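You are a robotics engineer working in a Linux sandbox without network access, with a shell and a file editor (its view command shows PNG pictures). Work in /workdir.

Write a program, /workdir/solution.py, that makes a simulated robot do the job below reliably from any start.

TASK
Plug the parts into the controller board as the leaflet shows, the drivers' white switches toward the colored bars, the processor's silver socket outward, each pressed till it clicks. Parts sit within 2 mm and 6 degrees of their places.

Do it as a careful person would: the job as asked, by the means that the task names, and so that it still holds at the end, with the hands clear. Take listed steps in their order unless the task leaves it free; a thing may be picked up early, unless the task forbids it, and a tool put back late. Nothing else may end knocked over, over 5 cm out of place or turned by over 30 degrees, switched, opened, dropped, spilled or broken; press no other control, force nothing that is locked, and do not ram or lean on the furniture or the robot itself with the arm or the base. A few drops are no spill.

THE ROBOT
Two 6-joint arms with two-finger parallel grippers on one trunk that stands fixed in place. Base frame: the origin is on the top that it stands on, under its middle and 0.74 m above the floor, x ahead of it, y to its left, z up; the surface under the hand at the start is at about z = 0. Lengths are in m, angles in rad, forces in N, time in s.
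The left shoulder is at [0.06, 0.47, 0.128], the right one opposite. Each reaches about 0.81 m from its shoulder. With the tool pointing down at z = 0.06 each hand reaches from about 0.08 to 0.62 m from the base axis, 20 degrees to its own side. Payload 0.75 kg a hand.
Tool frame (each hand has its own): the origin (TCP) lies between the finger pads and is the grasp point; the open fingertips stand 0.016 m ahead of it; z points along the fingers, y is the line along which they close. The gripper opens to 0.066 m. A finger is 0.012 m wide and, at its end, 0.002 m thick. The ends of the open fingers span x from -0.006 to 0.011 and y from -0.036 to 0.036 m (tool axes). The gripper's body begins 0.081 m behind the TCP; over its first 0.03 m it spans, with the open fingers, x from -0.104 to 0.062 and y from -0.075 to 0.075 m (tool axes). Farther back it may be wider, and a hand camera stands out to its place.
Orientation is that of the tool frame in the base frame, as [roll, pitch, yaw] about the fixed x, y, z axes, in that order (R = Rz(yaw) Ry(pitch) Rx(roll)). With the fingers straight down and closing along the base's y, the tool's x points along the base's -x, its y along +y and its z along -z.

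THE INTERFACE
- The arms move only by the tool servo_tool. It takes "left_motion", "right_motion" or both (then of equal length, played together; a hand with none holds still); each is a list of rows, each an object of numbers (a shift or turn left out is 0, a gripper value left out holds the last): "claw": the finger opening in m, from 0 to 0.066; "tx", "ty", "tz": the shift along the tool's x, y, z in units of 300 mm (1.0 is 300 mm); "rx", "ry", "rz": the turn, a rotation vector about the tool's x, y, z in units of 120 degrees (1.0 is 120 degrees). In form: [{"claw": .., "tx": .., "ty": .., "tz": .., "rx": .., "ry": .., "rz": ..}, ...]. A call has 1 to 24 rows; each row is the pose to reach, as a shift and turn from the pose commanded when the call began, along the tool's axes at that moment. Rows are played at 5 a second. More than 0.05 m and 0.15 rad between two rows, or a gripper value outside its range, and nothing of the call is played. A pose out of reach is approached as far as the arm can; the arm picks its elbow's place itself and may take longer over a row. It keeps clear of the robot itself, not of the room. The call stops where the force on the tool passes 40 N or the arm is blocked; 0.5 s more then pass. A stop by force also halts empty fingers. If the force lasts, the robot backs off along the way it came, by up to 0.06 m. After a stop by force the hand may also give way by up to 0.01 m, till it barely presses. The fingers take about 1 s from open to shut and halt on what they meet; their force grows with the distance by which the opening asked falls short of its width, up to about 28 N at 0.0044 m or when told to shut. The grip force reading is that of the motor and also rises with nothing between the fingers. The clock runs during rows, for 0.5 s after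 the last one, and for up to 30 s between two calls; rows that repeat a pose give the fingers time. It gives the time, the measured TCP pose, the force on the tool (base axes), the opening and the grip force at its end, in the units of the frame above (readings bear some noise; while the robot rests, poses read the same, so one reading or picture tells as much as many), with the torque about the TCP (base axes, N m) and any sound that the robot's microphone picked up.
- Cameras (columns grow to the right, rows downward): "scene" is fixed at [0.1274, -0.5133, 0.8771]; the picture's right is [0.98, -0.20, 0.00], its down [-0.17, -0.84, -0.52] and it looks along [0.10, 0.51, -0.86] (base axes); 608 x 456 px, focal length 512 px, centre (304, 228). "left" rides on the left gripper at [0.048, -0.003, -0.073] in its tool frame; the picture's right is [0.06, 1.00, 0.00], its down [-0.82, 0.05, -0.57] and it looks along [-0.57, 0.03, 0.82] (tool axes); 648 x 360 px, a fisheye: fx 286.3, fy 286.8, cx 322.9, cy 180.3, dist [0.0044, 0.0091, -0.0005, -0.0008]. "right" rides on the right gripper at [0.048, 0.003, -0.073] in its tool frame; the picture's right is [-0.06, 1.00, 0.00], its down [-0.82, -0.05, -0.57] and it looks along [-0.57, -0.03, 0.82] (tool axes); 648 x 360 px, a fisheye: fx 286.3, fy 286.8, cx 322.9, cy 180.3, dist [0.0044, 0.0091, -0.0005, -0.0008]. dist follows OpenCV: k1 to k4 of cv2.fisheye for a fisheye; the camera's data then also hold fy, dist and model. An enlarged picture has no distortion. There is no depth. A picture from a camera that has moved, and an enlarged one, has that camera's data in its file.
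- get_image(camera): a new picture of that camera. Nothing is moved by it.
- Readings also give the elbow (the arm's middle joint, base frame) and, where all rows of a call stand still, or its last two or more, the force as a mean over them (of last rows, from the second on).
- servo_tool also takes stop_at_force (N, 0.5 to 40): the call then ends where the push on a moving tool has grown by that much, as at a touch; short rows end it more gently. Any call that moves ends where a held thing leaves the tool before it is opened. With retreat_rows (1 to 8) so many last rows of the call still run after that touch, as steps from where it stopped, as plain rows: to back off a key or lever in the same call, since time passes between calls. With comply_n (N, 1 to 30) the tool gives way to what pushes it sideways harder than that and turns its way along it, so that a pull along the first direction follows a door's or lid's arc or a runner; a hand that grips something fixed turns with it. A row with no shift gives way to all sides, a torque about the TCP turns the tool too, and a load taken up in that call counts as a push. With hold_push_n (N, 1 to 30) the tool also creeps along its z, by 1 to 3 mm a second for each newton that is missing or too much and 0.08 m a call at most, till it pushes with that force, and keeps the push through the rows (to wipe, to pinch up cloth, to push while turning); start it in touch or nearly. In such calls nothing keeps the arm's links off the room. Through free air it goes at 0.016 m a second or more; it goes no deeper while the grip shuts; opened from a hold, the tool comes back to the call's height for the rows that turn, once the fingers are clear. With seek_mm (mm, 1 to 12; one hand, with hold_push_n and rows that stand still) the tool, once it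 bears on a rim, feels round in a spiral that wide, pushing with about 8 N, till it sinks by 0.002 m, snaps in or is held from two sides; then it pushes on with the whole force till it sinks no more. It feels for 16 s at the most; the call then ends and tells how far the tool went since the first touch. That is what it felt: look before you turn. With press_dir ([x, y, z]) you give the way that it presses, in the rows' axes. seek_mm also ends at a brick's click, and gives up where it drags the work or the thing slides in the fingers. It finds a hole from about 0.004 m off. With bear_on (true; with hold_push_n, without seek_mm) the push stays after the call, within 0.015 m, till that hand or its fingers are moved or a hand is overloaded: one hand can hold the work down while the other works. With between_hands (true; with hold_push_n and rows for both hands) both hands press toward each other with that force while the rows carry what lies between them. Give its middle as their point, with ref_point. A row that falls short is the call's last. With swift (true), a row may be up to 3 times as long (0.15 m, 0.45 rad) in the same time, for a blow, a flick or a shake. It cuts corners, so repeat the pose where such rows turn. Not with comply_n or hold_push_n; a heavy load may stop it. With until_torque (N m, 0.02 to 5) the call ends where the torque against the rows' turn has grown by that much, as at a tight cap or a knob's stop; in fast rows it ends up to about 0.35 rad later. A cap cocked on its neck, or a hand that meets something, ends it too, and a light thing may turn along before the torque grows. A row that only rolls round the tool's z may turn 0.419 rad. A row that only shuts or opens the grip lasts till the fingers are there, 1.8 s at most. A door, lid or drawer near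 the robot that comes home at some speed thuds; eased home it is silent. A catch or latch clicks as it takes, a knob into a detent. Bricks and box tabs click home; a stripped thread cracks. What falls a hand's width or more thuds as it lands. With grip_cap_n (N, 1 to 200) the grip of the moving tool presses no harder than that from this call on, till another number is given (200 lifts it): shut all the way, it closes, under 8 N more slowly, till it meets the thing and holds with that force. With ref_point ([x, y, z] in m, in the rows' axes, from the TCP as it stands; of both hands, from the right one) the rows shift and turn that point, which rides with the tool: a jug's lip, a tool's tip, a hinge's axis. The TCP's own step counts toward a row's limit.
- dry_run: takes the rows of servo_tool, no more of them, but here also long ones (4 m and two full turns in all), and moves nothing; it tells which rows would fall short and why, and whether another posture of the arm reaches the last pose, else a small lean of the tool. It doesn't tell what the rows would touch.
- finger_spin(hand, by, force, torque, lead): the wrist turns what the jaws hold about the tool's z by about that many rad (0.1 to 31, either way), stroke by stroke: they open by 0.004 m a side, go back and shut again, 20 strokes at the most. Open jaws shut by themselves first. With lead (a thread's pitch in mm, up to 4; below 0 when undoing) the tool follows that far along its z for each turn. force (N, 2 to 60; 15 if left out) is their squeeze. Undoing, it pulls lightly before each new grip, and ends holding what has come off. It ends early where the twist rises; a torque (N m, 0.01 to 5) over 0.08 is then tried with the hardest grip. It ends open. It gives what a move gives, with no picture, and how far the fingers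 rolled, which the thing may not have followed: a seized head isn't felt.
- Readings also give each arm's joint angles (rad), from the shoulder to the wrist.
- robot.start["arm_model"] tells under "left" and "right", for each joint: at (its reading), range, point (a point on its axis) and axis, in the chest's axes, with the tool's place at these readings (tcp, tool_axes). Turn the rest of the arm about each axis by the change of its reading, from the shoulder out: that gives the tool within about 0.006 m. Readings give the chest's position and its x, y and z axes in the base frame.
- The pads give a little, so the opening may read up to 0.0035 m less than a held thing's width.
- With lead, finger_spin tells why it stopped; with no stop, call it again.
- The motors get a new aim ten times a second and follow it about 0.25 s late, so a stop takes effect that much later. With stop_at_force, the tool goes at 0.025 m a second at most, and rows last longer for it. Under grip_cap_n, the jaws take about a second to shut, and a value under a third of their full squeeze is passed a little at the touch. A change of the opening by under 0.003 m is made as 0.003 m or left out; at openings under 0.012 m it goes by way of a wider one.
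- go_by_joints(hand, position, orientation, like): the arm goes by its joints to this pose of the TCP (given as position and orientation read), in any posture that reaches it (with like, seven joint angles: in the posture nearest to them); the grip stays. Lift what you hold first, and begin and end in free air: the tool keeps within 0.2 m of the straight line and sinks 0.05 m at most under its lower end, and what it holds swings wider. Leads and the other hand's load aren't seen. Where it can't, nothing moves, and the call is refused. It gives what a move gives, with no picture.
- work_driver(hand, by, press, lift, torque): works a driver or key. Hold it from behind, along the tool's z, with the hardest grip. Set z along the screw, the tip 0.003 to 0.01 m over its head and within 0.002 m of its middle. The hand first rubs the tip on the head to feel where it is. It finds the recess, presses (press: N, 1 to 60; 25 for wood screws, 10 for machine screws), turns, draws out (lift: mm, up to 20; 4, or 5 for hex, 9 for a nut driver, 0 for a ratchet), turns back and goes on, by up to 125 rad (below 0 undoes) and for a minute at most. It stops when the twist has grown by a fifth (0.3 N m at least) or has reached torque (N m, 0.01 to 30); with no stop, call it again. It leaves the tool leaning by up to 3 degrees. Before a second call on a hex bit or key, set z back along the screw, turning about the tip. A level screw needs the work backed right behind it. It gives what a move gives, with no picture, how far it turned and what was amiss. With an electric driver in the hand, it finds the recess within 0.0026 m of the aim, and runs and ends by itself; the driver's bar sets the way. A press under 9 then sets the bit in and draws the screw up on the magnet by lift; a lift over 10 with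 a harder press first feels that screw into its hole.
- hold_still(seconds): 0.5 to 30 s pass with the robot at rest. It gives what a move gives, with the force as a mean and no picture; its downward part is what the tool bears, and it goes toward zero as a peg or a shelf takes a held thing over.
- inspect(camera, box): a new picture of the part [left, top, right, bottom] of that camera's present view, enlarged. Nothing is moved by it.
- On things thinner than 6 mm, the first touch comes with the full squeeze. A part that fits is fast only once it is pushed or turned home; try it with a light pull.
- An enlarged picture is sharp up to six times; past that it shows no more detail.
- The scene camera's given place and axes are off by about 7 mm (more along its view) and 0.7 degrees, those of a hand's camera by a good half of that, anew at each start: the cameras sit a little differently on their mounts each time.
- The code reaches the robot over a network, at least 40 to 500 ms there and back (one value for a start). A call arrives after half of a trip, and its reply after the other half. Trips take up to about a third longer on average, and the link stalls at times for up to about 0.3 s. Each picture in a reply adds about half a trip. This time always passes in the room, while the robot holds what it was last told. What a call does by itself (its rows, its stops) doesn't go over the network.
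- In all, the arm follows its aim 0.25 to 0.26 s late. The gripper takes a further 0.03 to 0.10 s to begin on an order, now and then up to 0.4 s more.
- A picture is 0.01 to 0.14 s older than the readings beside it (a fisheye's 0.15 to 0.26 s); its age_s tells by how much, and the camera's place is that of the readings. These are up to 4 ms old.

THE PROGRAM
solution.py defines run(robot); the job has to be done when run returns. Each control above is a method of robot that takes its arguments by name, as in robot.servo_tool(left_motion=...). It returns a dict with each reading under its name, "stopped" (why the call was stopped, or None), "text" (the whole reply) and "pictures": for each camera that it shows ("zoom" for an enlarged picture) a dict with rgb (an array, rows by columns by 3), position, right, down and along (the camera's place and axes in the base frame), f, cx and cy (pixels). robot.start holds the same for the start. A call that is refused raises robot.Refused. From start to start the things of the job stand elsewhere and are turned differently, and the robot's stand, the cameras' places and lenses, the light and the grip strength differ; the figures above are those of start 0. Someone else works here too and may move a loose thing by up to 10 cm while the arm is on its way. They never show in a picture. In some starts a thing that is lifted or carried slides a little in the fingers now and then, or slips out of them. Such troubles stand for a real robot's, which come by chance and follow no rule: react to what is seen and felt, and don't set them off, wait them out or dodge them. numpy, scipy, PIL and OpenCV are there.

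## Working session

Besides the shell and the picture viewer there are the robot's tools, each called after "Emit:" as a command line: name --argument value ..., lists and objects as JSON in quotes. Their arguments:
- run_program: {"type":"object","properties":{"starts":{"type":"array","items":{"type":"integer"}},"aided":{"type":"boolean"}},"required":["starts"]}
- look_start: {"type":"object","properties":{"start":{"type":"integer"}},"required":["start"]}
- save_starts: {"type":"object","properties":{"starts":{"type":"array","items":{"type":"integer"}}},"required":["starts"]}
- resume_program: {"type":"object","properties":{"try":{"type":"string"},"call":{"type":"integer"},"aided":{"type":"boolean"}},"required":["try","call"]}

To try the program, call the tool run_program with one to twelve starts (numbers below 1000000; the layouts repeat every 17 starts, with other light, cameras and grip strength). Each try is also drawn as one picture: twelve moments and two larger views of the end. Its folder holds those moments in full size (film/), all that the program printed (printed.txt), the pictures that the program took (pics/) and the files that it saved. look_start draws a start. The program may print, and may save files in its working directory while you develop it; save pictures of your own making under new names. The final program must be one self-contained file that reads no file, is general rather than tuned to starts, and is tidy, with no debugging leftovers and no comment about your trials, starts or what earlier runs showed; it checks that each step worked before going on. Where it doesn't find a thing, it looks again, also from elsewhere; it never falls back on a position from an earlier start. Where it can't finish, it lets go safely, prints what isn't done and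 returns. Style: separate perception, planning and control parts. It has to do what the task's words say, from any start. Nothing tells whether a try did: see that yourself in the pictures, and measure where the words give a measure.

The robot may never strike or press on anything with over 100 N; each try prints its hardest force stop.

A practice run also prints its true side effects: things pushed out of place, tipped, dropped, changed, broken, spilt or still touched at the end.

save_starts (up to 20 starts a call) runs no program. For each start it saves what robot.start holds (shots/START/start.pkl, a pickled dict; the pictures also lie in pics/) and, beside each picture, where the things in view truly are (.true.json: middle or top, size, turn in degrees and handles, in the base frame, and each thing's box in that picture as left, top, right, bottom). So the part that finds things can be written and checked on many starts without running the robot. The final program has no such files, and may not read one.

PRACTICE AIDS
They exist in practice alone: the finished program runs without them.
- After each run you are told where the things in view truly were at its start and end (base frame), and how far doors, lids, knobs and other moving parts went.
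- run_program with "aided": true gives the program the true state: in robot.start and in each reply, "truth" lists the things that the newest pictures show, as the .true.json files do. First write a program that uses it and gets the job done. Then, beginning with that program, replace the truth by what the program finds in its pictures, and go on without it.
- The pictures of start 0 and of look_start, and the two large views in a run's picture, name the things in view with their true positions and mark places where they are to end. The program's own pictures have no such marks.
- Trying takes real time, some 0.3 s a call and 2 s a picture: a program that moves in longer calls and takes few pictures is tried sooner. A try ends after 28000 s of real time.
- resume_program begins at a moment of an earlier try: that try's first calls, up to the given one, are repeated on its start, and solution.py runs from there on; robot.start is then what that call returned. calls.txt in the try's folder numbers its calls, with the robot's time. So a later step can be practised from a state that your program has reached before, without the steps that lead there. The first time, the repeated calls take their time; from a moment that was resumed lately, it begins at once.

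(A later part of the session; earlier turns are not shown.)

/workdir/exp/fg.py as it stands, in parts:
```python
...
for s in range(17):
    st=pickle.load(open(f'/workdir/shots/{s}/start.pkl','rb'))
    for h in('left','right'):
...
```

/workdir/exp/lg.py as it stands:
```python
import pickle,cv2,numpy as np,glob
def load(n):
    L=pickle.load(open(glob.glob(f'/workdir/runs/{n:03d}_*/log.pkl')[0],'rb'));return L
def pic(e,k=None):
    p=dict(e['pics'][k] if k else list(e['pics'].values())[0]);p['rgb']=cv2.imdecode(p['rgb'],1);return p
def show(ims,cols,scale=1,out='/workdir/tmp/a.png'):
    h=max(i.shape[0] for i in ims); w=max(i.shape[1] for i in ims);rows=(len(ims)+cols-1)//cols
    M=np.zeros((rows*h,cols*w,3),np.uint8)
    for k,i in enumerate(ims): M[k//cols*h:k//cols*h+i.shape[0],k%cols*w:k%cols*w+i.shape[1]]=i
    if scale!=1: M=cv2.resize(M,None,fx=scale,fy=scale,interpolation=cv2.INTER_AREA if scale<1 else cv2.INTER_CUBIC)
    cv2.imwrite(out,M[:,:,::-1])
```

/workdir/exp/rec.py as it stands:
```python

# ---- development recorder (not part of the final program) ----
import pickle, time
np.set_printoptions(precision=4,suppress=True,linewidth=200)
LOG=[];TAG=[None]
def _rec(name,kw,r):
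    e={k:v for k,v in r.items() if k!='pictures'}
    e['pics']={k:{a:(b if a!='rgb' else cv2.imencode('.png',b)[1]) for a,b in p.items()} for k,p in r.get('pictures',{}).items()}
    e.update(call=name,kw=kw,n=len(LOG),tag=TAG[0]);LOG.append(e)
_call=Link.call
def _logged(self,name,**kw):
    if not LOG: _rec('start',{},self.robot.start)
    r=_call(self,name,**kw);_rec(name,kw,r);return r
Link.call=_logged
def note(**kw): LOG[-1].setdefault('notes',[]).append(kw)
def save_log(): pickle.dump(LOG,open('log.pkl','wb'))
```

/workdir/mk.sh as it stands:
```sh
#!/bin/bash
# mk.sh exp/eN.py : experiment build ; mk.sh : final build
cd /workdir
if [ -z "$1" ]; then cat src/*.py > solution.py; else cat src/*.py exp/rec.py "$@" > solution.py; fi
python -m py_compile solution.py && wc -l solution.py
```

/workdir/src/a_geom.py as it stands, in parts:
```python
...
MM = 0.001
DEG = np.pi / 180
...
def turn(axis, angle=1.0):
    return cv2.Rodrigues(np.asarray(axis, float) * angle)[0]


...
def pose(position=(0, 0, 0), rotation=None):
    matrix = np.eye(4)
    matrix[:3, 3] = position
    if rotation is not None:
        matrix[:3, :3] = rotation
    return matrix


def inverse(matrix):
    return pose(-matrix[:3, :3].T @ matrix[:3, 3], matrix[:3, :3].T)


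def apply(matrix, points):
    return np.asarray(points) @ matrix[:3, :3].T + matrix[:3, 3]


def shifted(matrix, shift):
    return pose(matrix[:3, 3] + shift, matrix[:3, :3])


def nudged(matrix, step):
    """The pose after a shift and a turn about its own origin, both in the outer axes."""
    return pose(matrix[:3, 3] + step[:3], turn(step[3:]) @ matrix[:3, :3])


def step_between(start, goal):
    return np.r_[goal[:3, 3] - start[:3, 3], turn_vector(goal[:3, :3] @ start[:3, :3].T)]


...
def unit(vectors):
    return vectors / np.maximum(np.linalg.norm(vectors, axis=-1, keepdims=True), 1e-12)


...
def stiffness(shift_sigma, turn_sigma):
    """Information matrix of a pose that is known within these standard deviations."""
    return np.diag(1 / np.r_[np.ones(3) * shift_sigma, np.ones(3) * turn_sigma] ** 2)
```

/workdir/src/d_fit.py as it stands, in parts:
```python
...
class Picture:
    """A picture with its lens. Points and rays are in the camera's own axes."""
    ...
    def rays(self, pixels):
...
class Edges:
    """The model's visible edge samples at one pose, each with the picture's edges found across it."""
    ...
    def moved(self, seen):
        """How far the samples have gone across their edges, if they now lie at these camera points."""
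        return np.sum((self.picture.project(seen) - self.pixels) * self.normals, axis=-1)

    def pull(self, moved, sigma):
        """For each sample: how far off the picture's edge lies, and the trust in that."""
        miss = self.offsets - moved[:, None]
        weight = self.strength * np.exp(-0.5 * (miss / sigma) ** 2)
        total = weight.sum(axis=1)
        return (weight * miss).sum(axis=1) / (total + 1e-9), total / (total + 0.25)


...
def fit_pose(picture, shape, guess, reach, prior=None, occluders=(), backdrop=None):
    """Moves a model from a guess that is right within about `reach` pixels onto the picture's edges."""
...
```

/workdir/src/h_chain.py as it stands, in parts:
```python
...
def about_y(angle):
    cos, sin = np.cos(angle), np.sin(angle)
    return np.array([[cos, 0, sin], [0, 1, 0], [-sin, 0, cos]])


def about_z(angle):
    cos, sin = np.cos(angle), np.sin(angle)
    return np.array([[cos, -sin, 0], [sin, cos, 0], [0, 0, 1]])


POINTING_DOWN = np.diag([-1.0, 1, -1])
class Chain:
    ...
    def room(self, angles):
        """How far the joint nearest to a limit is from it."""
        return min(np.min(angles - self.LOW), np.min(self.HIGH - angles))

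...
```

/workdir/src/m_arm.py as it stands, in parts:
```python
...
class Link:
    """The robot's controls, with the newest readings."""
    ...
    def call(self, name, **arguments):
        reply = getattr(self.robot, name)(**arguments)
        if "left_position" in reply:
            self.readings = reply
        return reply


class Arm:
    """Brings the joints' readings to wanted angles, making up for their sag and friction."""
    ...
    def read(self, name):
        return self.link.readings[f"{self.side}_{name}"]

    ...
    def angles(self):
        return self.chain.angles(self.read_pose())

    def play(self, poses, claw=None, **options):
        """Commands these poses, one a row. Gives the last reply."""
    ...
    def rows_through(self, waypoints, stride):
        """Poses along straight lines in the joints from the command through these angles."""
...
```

View /workdir/tmp/a.png

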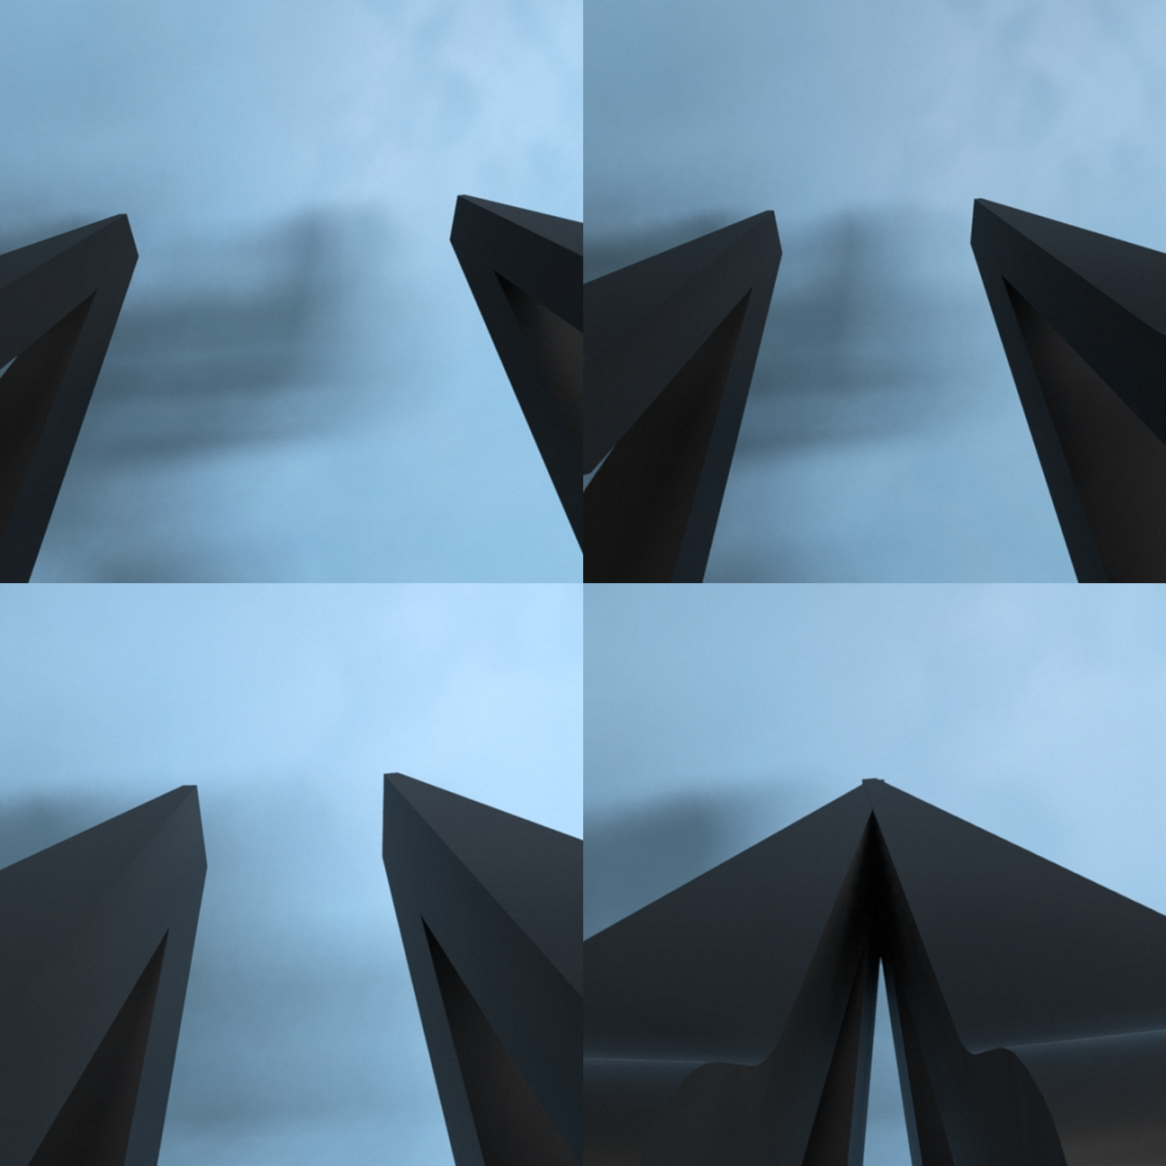

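```bash
cd /workdir/exp; rm -f ../tmp/a.png; python - <<'EOF'
from lg import *
L=load(7)
f=lambda v:' '.join(f'{x:6.1f}' for x in v)
D=[]
for e in L:
    for n in e.get('notes',[]):
        j=np.array(e['right_joint angles'])[[0,1,3,4,5,6]]
        D.append((j,n['q'],n['c'],e['time_s']))
j=np.array([d[0] for d in D]);q=np.array([d[1] for d in D]);c=np.array([d[2] for d in D])
sg=np.sign([np.corrcoef(j[:,k],q[:,k])[0,1] for k in range(6)]);print(sg)
off=(q-sg*j);print('mean',off.mean(0).round(4),'std mrad',(off.std(0)*1e3).round(2))
qj=sg*j+off.mean(0)
for i in range(1,len(D)): print(f'{D[i][3]-D[i-1][3]:.1f}','dcmd',f((c[i]-c[i-1])*1e3),'| dq',f((qj[i]-qj[i-1])*1e3),'| lag',f((c[i]-qj[i])*1e3))
print(L[3]['text'])
EOF
```

```text
[ 1. -1.  1.  1.  1.  1.]
mean [ 2.0000e-04  1.3753e+00 -1.9510e-01 -8.0000e-04 -1.0000e-03  1.2000e-03] std mrad [0.54 0.61 1.12 0.83 1.18 0.91]
1.2 dcmd   -6.9   -6.9  -16.0   20.0    6.0   -3.5 | dq    0.0   -7.0   -2.0   11.0    7.0   -3.0 | lag   -6.8   -8.9   -7.6    8.8   -2.2  -11.3
1.2 dcmd    0.2    0.2   -1.5  -10.1   -3.1   -0.1 | dq   -2.0   -2.0   -3.0   -5.0   -5.0   -2.0 | lag   -4.6   -6.8   -6.1    3.7   -0.4   -9.4
1.2 dcmd   13.8   35.7   15.1    9.7   -2.8   19.6 | dq    4.0   11.0    3.0   10.0   -2.0    7.0 | lag    5.2   18.0    6.0    3.4   -1.2    3.2
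1.2 dcmd  -13.8  -35.7    0.1   -5.8    2.9  -19.6 | dq   -5.0   -9.0    0.0   -2.0    2.0  -12.0 | lag   -3.6   -8.8    6.1   -0.5   -0.3   -4.4
1.2 dcmd   13.1   30.9    3.2   -6.8   -4.1   12.3 | dq    3.0    5.0    2.0   -8.0   -2.0    3.0 | lag    6.5   17.1    7.3    0.7   -2.3    4.9
1.2 dcmd    2.0    0.8    2.2   -1.6   -3.9    3.3 | dq    5.0    2.0    4.0   -6.0   -7.0    6.0 | lag    3.5   15.9    5.5    5.1    0.8    2.2
1.2 dcmd  -11.0  -26.5  -13.0    4.7    4.9   -9.9 | dq   -3.0   -2.0    0.0    4.0    4.0   -4.0 | lag   -4.5   -8.6   -7.4    5.7    1.7   -3.6
1.2 dcmd   -0.5   -1.0   -1.9    1.1    1.7    0.0 | dq    0.0    0.0   -2.0    0.0    0.0    0.0 | lag   -5.0   -9.5   -7.3    6.8    3.4   -3.6
1.2 dcmd    9.6  -15.5  -22.9  -12.7   16.7   11.9 | dq    0.0  -10.0  -14.0   -5.0   14.0    0.0 | lag    4.6  -15.0  -16.2   -0.9    6.1    8.3
1.2 dcmd    2.4   -4.7   -8.6   -5.7    3.5    6.1 | dq    5.0  -14.0  -21.0   -9.0    8.0   14.0 | lag    2.0   -5.7   -3.8    2.5    1.7    0.4
1.2 dcmd   -9.4   30.9   21.7    6.9   -5.4  -12.4 | dq   -2.0    7.0    7.0    3.0    2.0   -2.0 | lag   -5.5   18.2   10.9    6.3   -5.7  -10.0
1.2 dcmd   -0.8    2.8    6.1   -0.3   -6.3   -5.4 | dq   -1.0    7.0   12.0    4.0  -10.0   -8.0 | lag   -5.3   14.0    5.0    2.1   -2.0   -7.4
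1.2 dcmd   17.6  -21.4    4.0  -13.2   -0.6   27.7 | dq    8.0    0.0    6.0  -12.0    0.0   19.0 | lag    4.4   -7.4    3.0    0.8   -2.6    1.3
1.2 dcmd    0.9   -2.1    0.1   -1.5    0.3   -8.1 | dq    0.0   -4.0    0.0    0.0    0.0    0.0 | lag    5.3   -5.5    3.1   -0.6   -2.2   -6.7
1.2 dcmd    0.8   21.4   -7.8   -0.9    0.0   -2.5 | dq    2.0    2.0    0.0   -4.0   -4.0   -4.0 | lag    4.1   13.9   -4.7    2.5    1.8   -5.3
1.2 dcmd   -0.1  -20.5   -0.6    6.6    3.1    8.4 | dq    0.0    0.0    0.0    4.0    5.0    2.0 | lag    4.0   -6.6   -5.3    5.1   -0.1    1.2
1.1 dcmd   -0.3   24.6   17.9   -0.3  -23.4   -9.0 | dq    0.0    2.0    5.0    0.0  -15.0   -2.0 | lag    3.8   16.0    7.6    4.8   -8.5   -5.9
1.2 dcmd   -0.2    3.7    4.6   -2.9   -7.5   -0.6 | dq    0.0    5.0    8.0    1.0  -18.0    0.0 | lag    3.6   14.7    4.1    0.9    2.0   -6.5
1.2 dcmd   -0.4  -24.4  -12.9   -2.0    7.4   -1.8 | dq    0.0    0.0    0.0   -5.0    4.0    0.0 | lag    3.2   -9.7   -8.7    3.9    5.4   -8.3
1.2 dcmd   -7.5   -2.0   -5.7    4.9    7.1   -1.4 | dq    0.0   -2.0   -5.0    5.0   10.0   -3.0 | lag   -4.3   -9.7   -9.4    3.8    2.4   -6.7
1.2 dcmd    9.8   -9.4  -11.2  -11.5    5.9   12.3 | dq    0.0   -9.0  -10.0   -5.0    9.0    0.0 | lag    5.4  -10.1  -10.6   -2.6   -0.7    5.6
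1.2 dcmd    1.4    0.1   14.4   -6.2   -2.6    4.7 | dq    2.0   -3.0    0.0  -10.0    0.0    5.0 | lag    4.8   -7.0    3.8    1.2   -3.3    5.3
1.2 dcmd   -9.7   25.5    3.1    6.2   -6.2  -12.9 | dq   -2.0    2.0    2.0    3.0   -7.0    0.0 | lag   -2.9   16.5    4.9    4.4   -2.5   -7.6
1.2 dcmd    0.2    1.7   -0.1    2.7    5.0   -1.1 | dq    0.0    5.0    3.0    0.0    0.0    0.0 | lag   -2.7   13.2    1.8    7.1    2.5   -8.7
1.2 dcmd    9.3    2.7   11.2    7.5  -12.4   -5.3 | dq    2.0    0.0    7.0   12.0   -7.0   -9.0 | lag    4.6   15.9    6.0    2.7   -2.9   -5.0
1.2 dcmd    0.0    2.2  -16.8   -6.6    0.1   14.4 | dq    0.0    2.0    0.0   -7.0    0.0   11.0 | lag    4.6   16.1  -10.9    3.0   -2.8   -1.6
1.2 dcmd   -8.8    0.1   16.3    0.0    0.0   -9.3 | dq    0.0    3.0    2.0    2.0   -2.0    0.0 | lag   -4.2   13.2    3.4    1.0   -0.8  -11.0
1.2 dcmd    0.3  -26.1  -15.7   -0.0    5.7   -5.7 | dq    0.0   -2.0   -2.0    0.0    7.0   -9.0 | lag   -3.9  -10.9  -10.3    1.0   -2.0   -7.7
1.2 dcmd   11.7   43.6   39.0   -5.3  -30.9   -8.5 | dq    3.0   16.0   24.0   -7.0  -26.0  -10.0 | lag    4.8   16.7    4.7    2.7   -6.9   -6.1
1.2 dcmd   -8.5    0.3    0.8    0.2   -6.0    6.2 | dq    0.0    4.0    7.0    0.0  -14.0    0.0 | lag   -3.7   13.0   -1.5    2.9    1.1    0.1
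1.3 dcmd   -0.7  -27.3  -15.8    1.3    4.6    0.3 | dq   -1.0    0.0    0.0    0.0    0.0    1.0 | lag   -3.4  -14.2  -17.3    4.3    5.8   -0.6
1.2 dcmd    8.8   -3.4   -6.1    1.0    8.1    0.3 | dq    0.0   -6.0   -7.0    5.0    7.0    0.0 | lag    5.4  -11.6  -16.4    0.3    6.9   -0.3
1.2 dcmd    1.0   -2.9   26.3   -1.5  -23.3   -0.1 | dq    3.0   -1.0   11.0   -7.0  -18.0    0.0 | lag    3.4  -13.5   -1.1    5.8    1.6   -0.4
1.3 dcmd   -8.7   -2.5    0.6   -1.3    5.4    0.4 | dq   -2.0   -7.0    3.0    0.0    7.0    0.0 | lag   -3.3   -9.0   -3.5    4.5   -0.0    0.0
1.1 dcmd   -0.7   -2.2    7.0    1.9  -21.0    0.5 | dq   -1.0   -4.0    0.0    4.0  -19.0    0.0 | lag   -3.0   -7.2    3.5    2.4   -2.0    0.5
1.2 dcmd    7.8   25.2    6.4    1.3   -3.8   -5.7 | dq    0.0    2.0    6.0    2.0   -5.0    0.0 | lag    4.7   16.0    4.0    1.7   -0.8   -5.2
1.3 dcmd    0.6  -31.6   10.1   -1.8  -13.5    5.4 | dq    1.0   -5.0   14.0   -2.0  -19.0    0.0 | lag    4.3  -10.6    0.1    1.9    4.7    0.2
1.1 dcmd    0.1   -3.7  -18.6   -1.6   -0.6    2.1 | dq    0.0   -7.0  -11.0    0.0    7.0    0.0 | lag    4.4   -7.3   -7.5    0.3   -3.0    2.3
5.7 dcmd    0.0    0.0    0.0    0.0    0.0    0.0 | dq    0.0   -2.0   -3.0    0.0    0.0    0.0 | lag    4.4   -5.3   -4.5    0.3   -3.0    2.3
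time_s: 4.6
left_position: [0.3013, 0.3975, 0.2497]
left_orientation: [3.141, -0.001, -3.14]
left_force: [4.4, -3.0, 2.6]
left_mean force: [4.96, -2.86, 2.63]
left_torque: [-0.01, -0.05, 0.1]
left_width: 0.066
left_finger_force: 0.1
left_joint angles: [0.291, -0.351, 0.0, 1.857, 0.0, 1.637, 0.293]
left_elbow: [0.0149, 0.4841, 0.4301]
right_position: [0.3016, -0.0406, 0.0777]
right_orientation: [3.141, 0.012, -3.042]
right_force: [0.2, 1.4, 3.5]
right_mean force: [0.38, 1.5, 3.02]
right_torque: [-0.05, 0.11, -0.14]
right_width: 0.066
right_finger_force: 0.0
right_joint angles: [1.061, 0.527, 0.0, 1.314, -0.009, 1.295, 0.963]
right_elbow: [0.1589, -0.2929, 0.3569]
right joints allow a turn about the tool's z of: [2.094, -4.014]
chest position: [-0.0001, 0.0001, 0.1279]
chest axes: [[1.0, 0.0, 0.0], [0.0, 1.0, 0.0], [0.0, 0.0, 1.0]]
```

```bash
cd /workdir/exp
rm -f ../tmp/a.png; python - <<'EOF'
from lg import *
L=load(7)
show([pic(e)['rgb'][::-1,::-1] for e in L if e['tag']=='grip' and e['call']=='inspect'],3,0.75)
EOF
```

```text
(no output)
```

View /workdir/tmp/a.png

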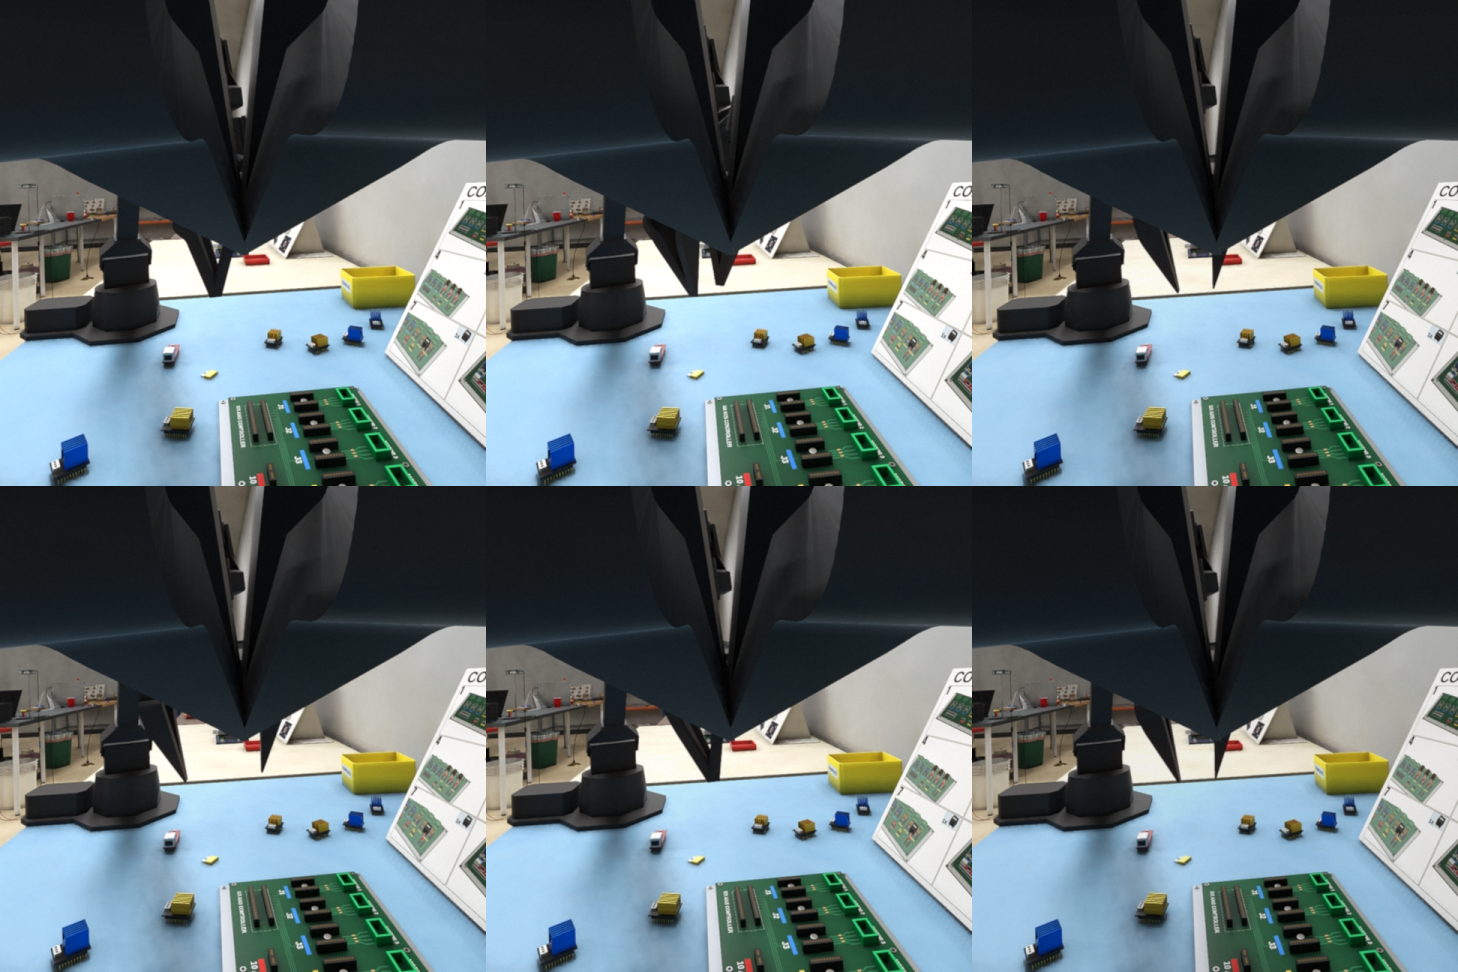

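```bash
cd /workdir; cat > exp/e5.py <<'EOF'
def run(robot):
    link=Link(robot);A={s:Arm(link,s) for s in('left','right')}
    def go(a,T,claw=None):
        q=a.chain.angles(T);assert a.chain.room(q)>0,(q,T)
        ps=a.rows_through([q],0.04);return a.play(ps+ps[-1:]*(5 if claw is not None else 2),claw)
    try:
        L,R=A['left'],A['right']
        TAG[0]='grip'
        go(R,pose([0.25,-0.22,0.33],about_z(np.pi/2)@about_y(-0.95)@POINTING_DOWN),0.066)
        for yaw,cl in((0,0.03),(-np.pi/2,0.03),(-np.pi/2,0.066),(-np.pi,0.03),(np.pi/2,0.03)):
            go(L,pose([0.25,0.02,0.20],about_z(yaw)@POINTING_DOWN),cl)
            link.call('inspect',camera='right',box=[199,15,449,265])
        TAG[0]='tip'
        go(R,pose([0.25,-0.15,0.26],about_z(np.pi/2)@about_y(-0.95)@POINTING_DOWN),0.066)
        for yaw,cl in((0,0.02),(-np.pi/2,0.02),(-np.pi/2,0.0),(np.pi/2,0.02)):
            go(L,pose([0.25,0.02,0.235],about_z(yaw)@POINTING_DOWN),cl)
            link.call('inspect',camera='right',box=[254,95,394,235])
    finally: save_log()
EOF
./mk.sh exp/e5.py
```

```text
639 solution.py
```

Emit:
run_program --starts '[2]' --aided true

```text
start 2: the program ran to its end; ended at 52 s after 22 calls; force stops 0; side effects: none; picture: runs/008_start2/film.png
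truly, at the start (base frame, m): blue stepper driver middle [0.475, 0.295, 0.014], turned -124.0 degrees; green terminal block middle [0.364, -0.186, 0.011], turned -124.0 degrees; blue stepper driver middle [0.545, 0.357, 0.014], turned -21.0 degrees; green terminal block middle [0.46, -0.085, 0.011], turned -120.0 degrees; blue stepper driver middle [0.098, 0.064, 0.014], turned -60.0 degrees; green terminal block middle [0.149, -0.206, 0.011], turned -41.0 degrees; gold stepper driver middle [0.408, 0.279, 0.011], turned -66.0 degrees; green terminal block middle [0.357, -0.231, 0.011], turned 98.0 degrees; gold stepper driver middle [0.341, 0.314, 0.011], turned -29.0 degrees; green terminal block middle [0.57, -0.257, 0.011], turned 159.0 degrees; gold stepper driver middle [0.198, 0.108, 0.011], turned -103.0 degrees; green terminal block middle [0.526, -0.265, 0.011], turned -119.0 degrees; red processor module middle [0.169, 0.293, 0.012], turned 88.0 degrees; black relay middle [0.267, -0.23, 0.018], turned 171.0 degrees; red fuse middle [0.129, -0.038, 0.002], turned 102.0 degrees; yellow fuse middle [0.23, 0.227, 0.002], turned 54.0 degrees
truly, at the end (base frame, m): blue stepper driver middle [0.475, 0.295, 0.014], turned -124.0 degrees; green terminal block middle [0.364, -0.186, 0.011], turned -124.0 degrees; blue stepper driver middle [0.545, 0.357, 0.014], turned -21.0 degrees; green terminal block middle [0.46, -0.085, 0.011], turned -120.0 degrees; blue stepper driver middle [0.098, 0.064, 0.014], turned -60.0 degrees; green terminal block middle [0.149, -0.206, 0.011], turned -41.0 degrees; gold stepper driver middle [0.408, 0.279, 0.011], turned -66.0 degrees; green terminal block middle [0.357, -0.231, 0.011], turned 98.0 degrees; gold stepper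 driver middle [0.341, 0.314, 0.011], turned -29.0 degrees; green terminal block middle [0.57, -0.257, 0.011], turned 159.0 degrees; gold stepper driver middle [0.198, 0.108, 0.011], turned -103.0 degrees; green terminal block middle [0.526, -0.265, 0.011], turned -119.0 degrees; red processor module middle [0.169, 0.293, 0.012], turned 88.0 degrees; black relay middle [0.267, -0.23, 0.018], turned 171.0 degrees; red fuse middle [0.129, -0.038, 0.002], turned 102.0 degrees; yellow fuse middle [0.23, 0.227, 0.002], turned 54.0 degrees
```

```bash
cd /workdir/exp; rm -f ../tmp/a.png; python - <<'EOF'
from lg import *
L=load(8)
g=lambda im:(255*(im/255.)**0.6).astype(np.uint8)
show([g(pic(e)['rgb'][::-1,::-1]) for e in L if e['call']=='inspect'],3,0.75)
EOF
```

```text
(no output)
```

View /workdir/tmp/a.png

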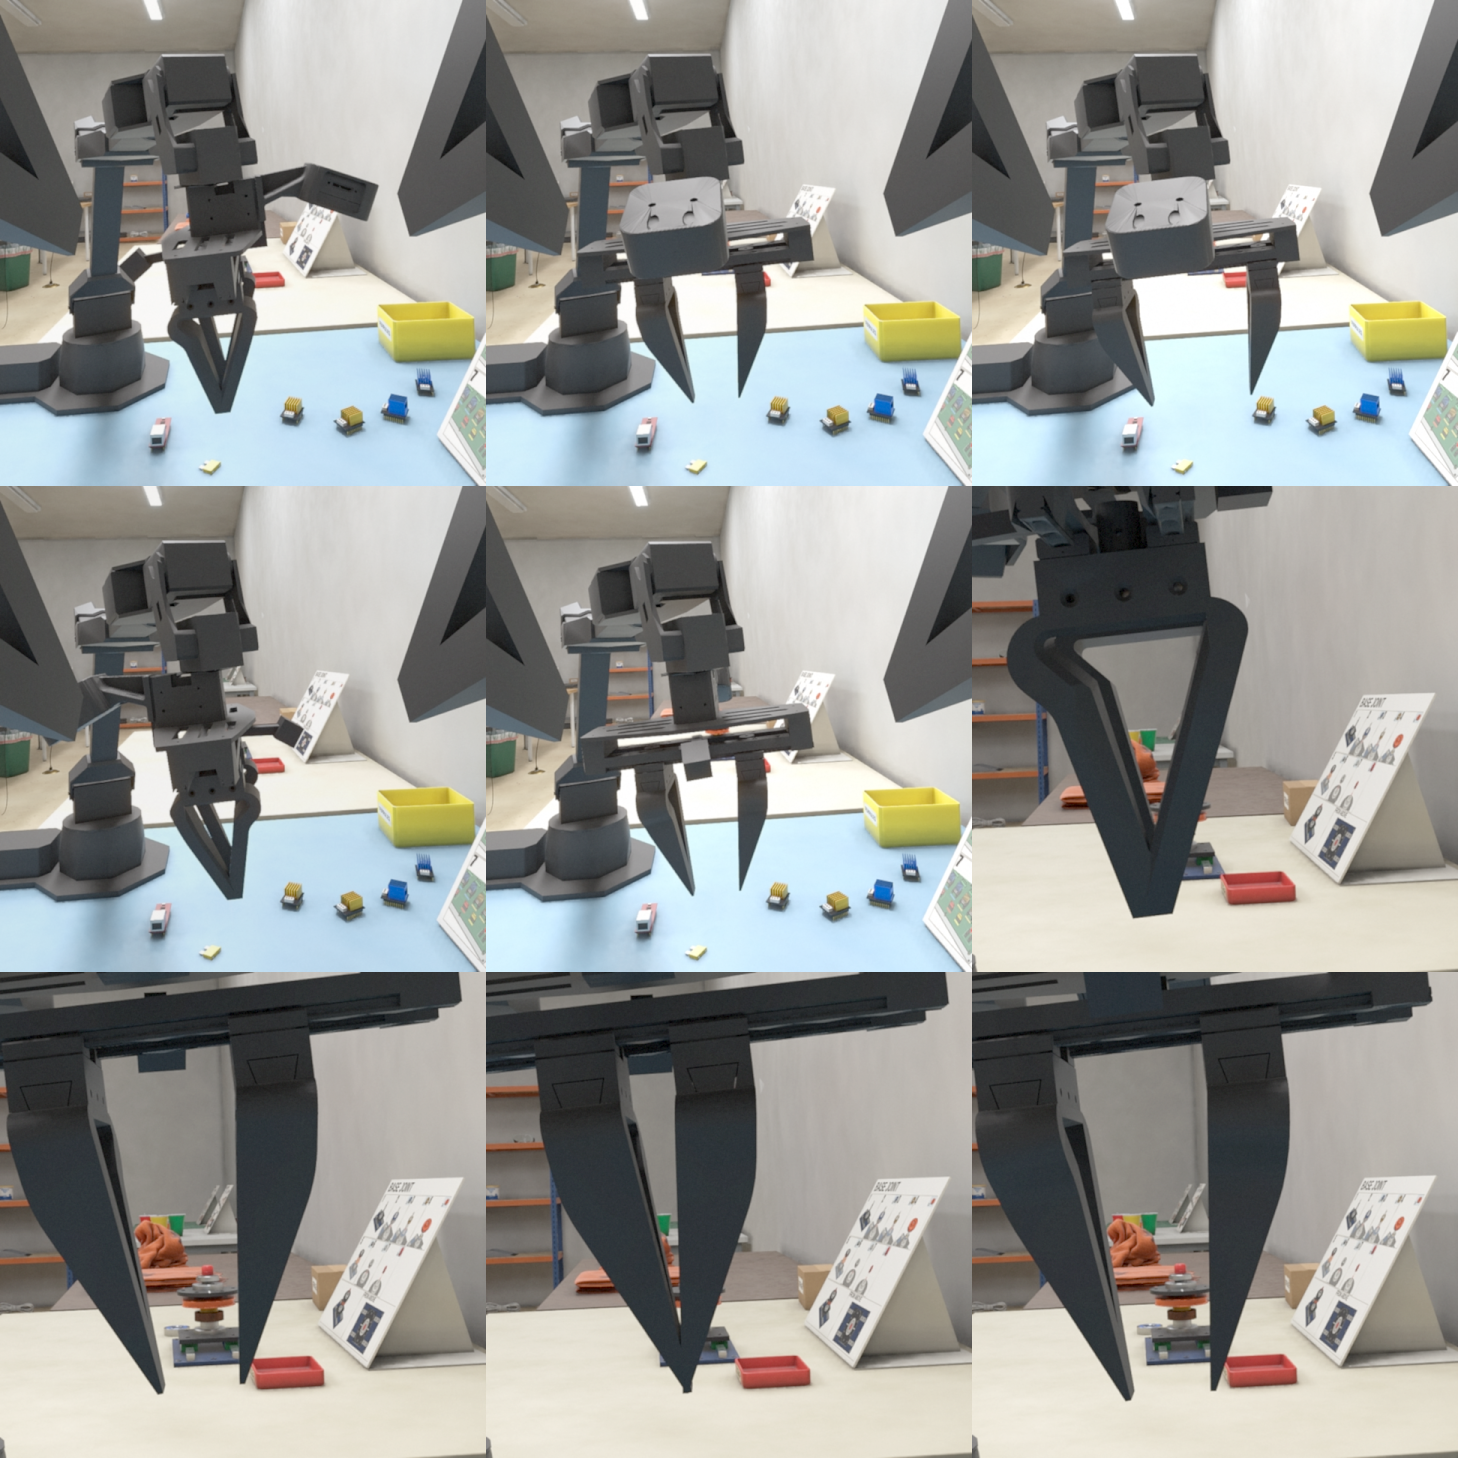

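```bash
cd /workdir; cat >> src/b_shape.py <<'EOF'


class Wedges:
    """Dark tapered bars, each given by the corners of its two ends. Only their outline counts as an edge."""

    def __init__(self, bars, sampled=1.0):
        self.planes = [ConvexHull(np.vstack(bar)).equations for bar in bars]
        self.solid = np.ones(len(bars), bool)
        self.colour = np.full((len(bars), 3), 30.0)
        lines = []
        for i, (tip, base) in enumerate(bars):
            for k in range(4):
                lines += [(i, tip[k], tip[k - 1], 10), (i, tip[k], tip[k] + sampled * (base[k] - tip[k]), 40)]
        self.owner = np.concatenate([np.full(count, i) for i, _, _, count in lines])
        self.points = np.concatenate([np.linspace(a, b, count + 2)[1:-1] for _, a, b, count in lines])
        self.tangent = np.concatenate([np.tile(unit(b - a), (count, 1)) for _, a, b, count in lines])

    def cast(self, origin, rays, prints=False):
        reach, which = np.full(len(rays), np.inf), np.full(len(rays), -1)
        for i, planes in enumerate(self.planes):
            slope = rays @ planes[:, :3].T
            along = -(planes[:, :3] @ origin + planes[:, 3]) / np.where(slope == 0, 1e-12, slope)
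            near, far = np.where(slope < 0, along, -np.inf).max(axis=1), np.where(slope < 0, np.inf, along).min(axis=1)
            hit = (near <= far) & (near > 0) & (near < reach)
            reach[hit], which[hit] = near[hit], i
        return reach, which, np.zeros(len(rays), int)

    def outline_points(self, eye):
        return self.points
EOF
cat > exp/lib.py <<'EOF'
import glob as _g
exec(''.join(open(f).read() for f in sorted(_g.glob('/workdir/src/*.py'))))
from lg import *
np.set_printoptions(precision=4,suppress=True,linewidth=200)
def overlay(picture,shape,placed,occluders=(),up=1,im=None,backdrop=None):
    e=Edges(picture,shape,placed,3,occluders,backdrop)
    if im is None: im=cv2.resize(picture.rgb,None,fx=up,fy=up,interpolation=cv2.INTER_CUBIC)
    s=np.max(e.strength*np.exp(-0.5*(e.offsets/1.2)**2),axis=1) if len(e.pixels) else []
    for u,k in zip(e.pixels,s): cv2.circle(im,tuple(int(v) for v in np.round(((u+0.5)*up-0.5)*16)),14,(255,255,0) if k>0.3 else (255,0,255),-1,cv2.LINE_AA,4)
    return im
def rpose(e,h): return pose(e[h+'_position'],Rotation.from_euler('xyz',e[h+'_orientation']).as_matrix())
def with_readings(L):
    last=None
    for e in L:
        if 'left_position' in e: last=e
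        e['R']=last
    return L
def fm(v,k=1): return '['+' '.join(f'{x:.{k}f}' for x in v)+']'
def st(s): return fm(s[:3]*1e3)+fm(np.degrees(s[3:]))
EOF
cat > exp/fg2.py <<'EOF'
from lib import *
P=dict(xa=-6,xb=6,y0=-0.6,t=1.5,sxa=0.22,sxb=0.33,sy0=0.14,sy1=0.42)
def fing(p,w,L=40):
    bars=[]
    for s in(-1,1):
        ends=[]
        for d in(0,L):
            xa,xb,y0,y1=p['xa']-p['sxa']*d,p['xb']+p['sxb']*d,p['y0']+p['sy0']*d,p['y0']+p['t']+p['sy1']*d
            ends.append(np.array([[x*MM,s*(y*MM+w/2),(16-d)*MM] for x,y in((xa,y0),(xb,y0),(xb,y1),(xa,y1))]))
        bars.append(ends)
    return Wedges(bars,0.85)
V=[];G={}
for e in with_readings(load(7)):
    if e['tag']=='fing' and e['call']=='inspect':
        h=e['kw']['camera'];p=Picture(pic(e));T=inverse(p.stated_pose)@rpose(e['R'],h);w=e['R'][h+'_width']
        if h not in G: G[h]=dict(pose=T,p0=T,prior=stiffness(0.01,0.4*DEG))
        if w>0.01: V.append(dict(pic=p,w=w,g=h))
for e in with_readings(load(8)):
    if e['tag']=='tip' and e['call']=='inspect' and e['R']['left_width']>0.01:
        p=Picture(pic(e));T=inverse(p.stated_pose)@rpose(e['R'],'left');k=len(G)
        tips={2:(226,571),3:(268,555),4:(267,564)}[k];u=np.array([647,647.])-tips
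        c=apply(T,[0,0,0.016]);T=shifted(T,unit(p.rays(u))*np.linalg.norm(c)-c)
        best=max((fit_pose(p,fing(P,e['R']['left_width']),pose(apply(T,[0,0,.016]),turn(Z,a*DEG)@T[:3,:3])@pose([0,0,-.016]),24) for a in(-6,0,6)),key=lambda f:f.support)
        G[k]=dict(pose=best.pose,p0=best.pose,prior=stiffness(0.02,5*DEG));V.append(dict(pic=p,w=e['R']['left_width'],g=k))
keys=[k for k in P if k!='xa'];gs=list(G);n=len(keys)+6*len(gs)
for sg in (16,12,8,6,4,3,2,2,1.5,1.5,1,1,1):
    H=np.zeros((n,n));b=np.zeros(n);H[:len(keys),:len(keys)]=np.diag([1 if k[0]!='s' else 400 for k in keys])
    for v in V:
        S=fing(P,v['w']);T=G[v['g']]['pose'];e=Edges(v['pic'],S,T,int(3*sg)+1,backdrop=np.array([125,170,210.]));base=e.moved(apply(T,e.points));miss,tr=e.pull(base,sg)
        J=np.zeros((len(miss),n));i=len(keys)+6*gs.index(v['g'])
        J[:,i:i+6]=np.stack([e.moved(apply(nudged(T,s),e.points))-base for s in np.eye(6)*1e-5],1)/1e-5
        for j,k in enumerate(keys): J[:,j]=(e.moved(apply(T,fing(dict(P,**{k:P[k]+1e-3}),v['w']).points[e.index]))-base)/1e-3
        H+=(J.T*tr)@J/sg**2;b+=(J.T*tr)@miss/sg**2;v['sup']=tr.mean()
    for j,g in enumerate(gs):
        i=len(keys)+6*j;H[i:i+6,i:i+6]+=G[g]['prior'];b[i:i+6]+=G[g]['prior']@step_between(G[g]['pose'],G[g]['p0'])
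    d=np.linalg.solve(H,b)
    for j,k in enumerate(keys): P[k]+=d[j]
    for j,g in enumerate(gs): G[g]['pose']=nudged(G[g]['pose'],d[len(keys)+6*j:][:6])
print({k:round(v,3) for k,v in P.items()},np.sqrt(np.diag(np.linalg.inv(H)))[:len(keys)],[round(v['sup'],2) for v in V])
for h in('left','right'): print(h,st(step_between(inverse(G[h]['p0']),inverse(G[h]['pose']))))
show([overlay(v['pic'],fing(P,v['w']),G[v['g']]['pose'])[::-1,::-1] for v in V[::2]+V[7:8]],3,0.7)
EOF
cd exp; rm -f ../tmp/a.png; python fg2.py
```

```text
{'xa': -6, 'xb': np.float64(4.063), 'y0': np.float64(-0.115), 't': np.float64(1.448), 'sxa': np.float64(0.373), 'sxb': np.float64(0.188), 'sy0': np.float64(0.103), 'sy1': np.float64(0.456)} [0.0598 0.017  0.0379 0.0061 0.005  0.0011 0.004 ] [np.float64(0.8), np.float64(0.8), np.float64(0.78), np.float64(0.8), np.float64(0.8), np.float64(0.78), np.float64(0.77), np.float64(0.77), np.float64(0.77)]
left [-4.6 -0.3 4.3][-0.0 0.3 0.1]
right [-7.2 -1.2 5.7][0.1 0.3 0.1]
```

View /workdir/tmp/a.png

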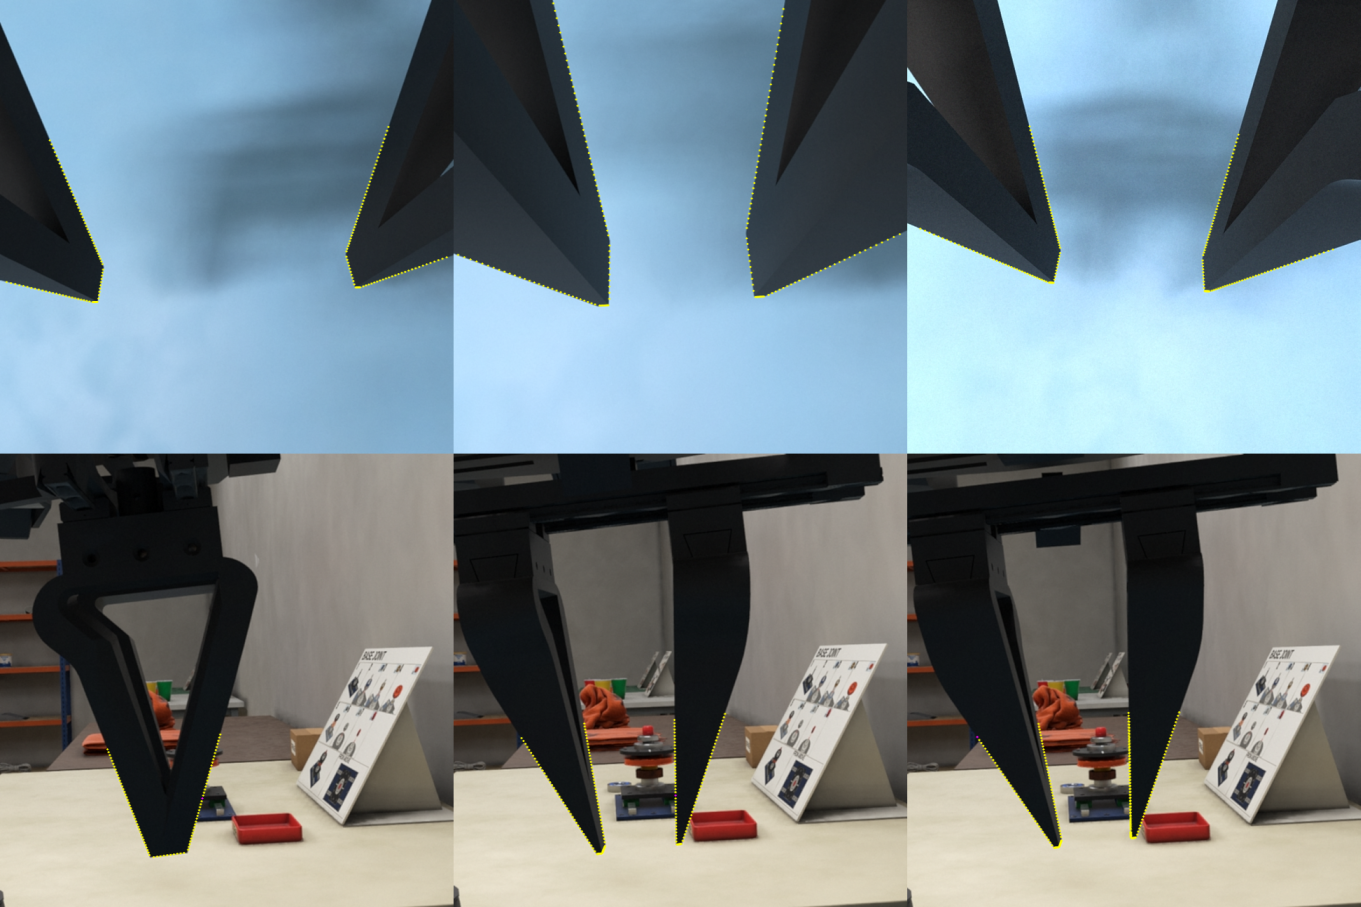

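```bash
cd /workdir; cat > exp/fg3.py <<'EOF'
from lib import *
import pickle
src=open('fg2.py').read();exec(src[src.index('def fing'):src.index('V=[]')])
P=dict(xa=-1.5,xb=8.56,y0=-0.115,t=1.45,sxa=0.373,sxb=0.188,sy0=0.103,sy1=0.456)
D=[];ims=[]
for s in range(17):
    S=pickle.load(open(f'/workdir/shots/{s}/start.pkl','rb'))
    for h in('left','right'):
        p=Picture(S['pictures'][h]);T=inverse(p.stated_pose)@rpose(S,h);F=fing(P,S[h+'_width'])
        bd=np.array([125,170,210.])
        f=max((fit_pose(p,F,shifted(T,np.array([a,b,0])*MM),10,stiffness(0.005,0.4*DEG),backdrop=bd) for a in(-4,0,4) for b in(-5,0,5)),key=lambda f:f.support)
        d=step_between(inverse(T),inverse(f.pose));D.append(np.r_[d,f.support]);print(s,h,st(d),round(f.support,2),fm(inverse(T)[:3,3]*1e3),round(p.focal[0]),end=' | ' if h=='left' else '\n')
D=np.array(D);g=D[:,6]>0.55;print(g.sum(),st(D[g,:6].mean(0)),st(D[g,:6].std(0)))
EOF
cd exp; python fg3.py
```

```text
0 left [-2.9 -0.3 0.6][-0.0 0.4 -0.2] 0.75 [49.0 -3.4 -73.9] 286 | 0 right [0.2 1.2 -0.2][-0.1 0.6 0.3] 0.77 [47.5 3.1 -73.5] 286
1 left [0.1 0.0 1.8][0.1 0.4 -0.3] 0.88 [49.0 -2.5 -73.6] 286 | 1 right [-3.9 6.0 7.7][-0.2 0.5 0.2] 0.86 [47.6 2.9 -73.5] 286
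2 left [0.1 -0.4 4.7][-0.1 0.3 0.1] 0.99 [48.2 -4.2 -74.0] 286 | 2 right [-2.3 -1.1 6.0][0.0 0.2 0.0] 0.98 [47.9 3.2 -73.6] 286
3 left [-0.4 0.4 5.7][-0.0 0.2 -0.1] 0.9 [47.8 -1.4 -73.6] 286 | 3 right [0.9 -2.0 -2.6][0.2 0.7 -0.3] 0.79 [47.3 2.4 -73.8] 286
4 left [6.3 2.8 -0.6][-0.0 0.3 -0.2] 0.95 [47.0 -2.8 -73.7] 286 | 4 right [1.3 4.3 2.9][-0.2 0.4 0.3] 0.98 [48.2 2.7 -73.5] 286
5 left [3.3 2.3 -0.5][-0.1 0.1 0.1] 0.79 [46.7 -3.4 -73.4] 286 | 5 right [1.1 0.7 -2.9][0.4 0.1 0.1] 0.98 [48.1 2.8 -73.5] 286
6 left [4.9 0.7 -0.6][-0.1 0.1 -0.2] 0.96 [46.5 -3.2 -73.5] 286 | 6 right [-2.9 6.9 7.3][0.1 0.5 -0.1] 0.89 [47.9 3.1 -73.5] 286
7 left [-6.7 0.4 8.5][-0.1 0.5 -0.1] 0.92 [49.1 -2.2 -73.7] 286 | 7 right [7.3 -3.7 -1.3][-0.0 0.2 0.2] 0.99 [47.0 2.7 -73.7] 286
8 left [6.2 -0.7 -3.5][-0.1 0.1 0.0] 0.85 [46.4 -3.1 -73.8] 286 | 8 right [1.0 1.0 -0.7][-0.2 0.5 0.2] 0.92 [48.3 2.6 -73.5] 286
9 left [-5.1 -3.0 1.8][-0.0 0.4 -0.2] 0.75 [49.0 -1.8 -73.7] 286 | 9 right [-9.1 1.5 2.7][0.3 0.5 -0.3] 0.79 [48.1 2.8 -73.1] 286
10 left [-6.2 4.1 2.2][-0.0 0.3 -0.0] 0.71 [47.4 -3.7 -73.7] 286 | 10 right [-4.5 -0.3 -0.5][0.1 0.0 -0.2] 0.87 [47.8 3.1 -73.6] 286
11 left [-7.6 -3.8 4.5][-0.0 0.4 0.1] 0.78 [48.5 -1.5 -73.6] 286 | 11 right [1.5 1.4 -1.0][0.1 0.6 0.0] 0.97 [47.2 2.5 -73.5] 286
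12 left [2.9 -3.0 -1.0][0.1 -0.1 -0.2] 0.75 [47.6 -3.9 -73.6] 286 | 12 right [0.3 0.0 2.8][-0.1 0.4 0.2] 0.94 [47.9 2.8 -73.7] 286
13 left [1.1 -2.1 3.9][-0.2 0.4 0.1] 0.72 [47.3 -1.9 -73.6] 286 | 13 right [-1.4 -4.6 3.5][-0.1 0.1 0.3] 0.93 [47.7 2.4 -73.7] 286
14 left [-0.2 5.6 -3.1][-0.0 0.3 -0.1] 0.94 [48.5 -3.7 -73.4] 286 | 14 right [-4.0 0.3 -1.5][-0.2 0.6 -0.1] 0.76 [47.6 3.2 -73.8] 286
15 left [0.5 2.8 3.9][-0.1 0.5 -0.1] 0.91 [47.7 -3.9 -73.8] 286 | 15 right [-5.0 1.1 -0.6][-0.2 0.5 0.1] 0.75 [47.9 2.9 -73.1] 286
16 left [-0.4 -0.9 0.9][0.1 0.2 -0.4] 0.99 [47.6 -4.0 -73.8] 286 | 16 right [-4.7 0.8 4.7][0.2 0.5 0.2] 0.96 [47.9 3.1 -73.5] 286
34 [-0.8 0.5 1.6][-0.0 0.3 -0.0] [4.0 2.7 3.2][0.1 0.2 0.2]
```

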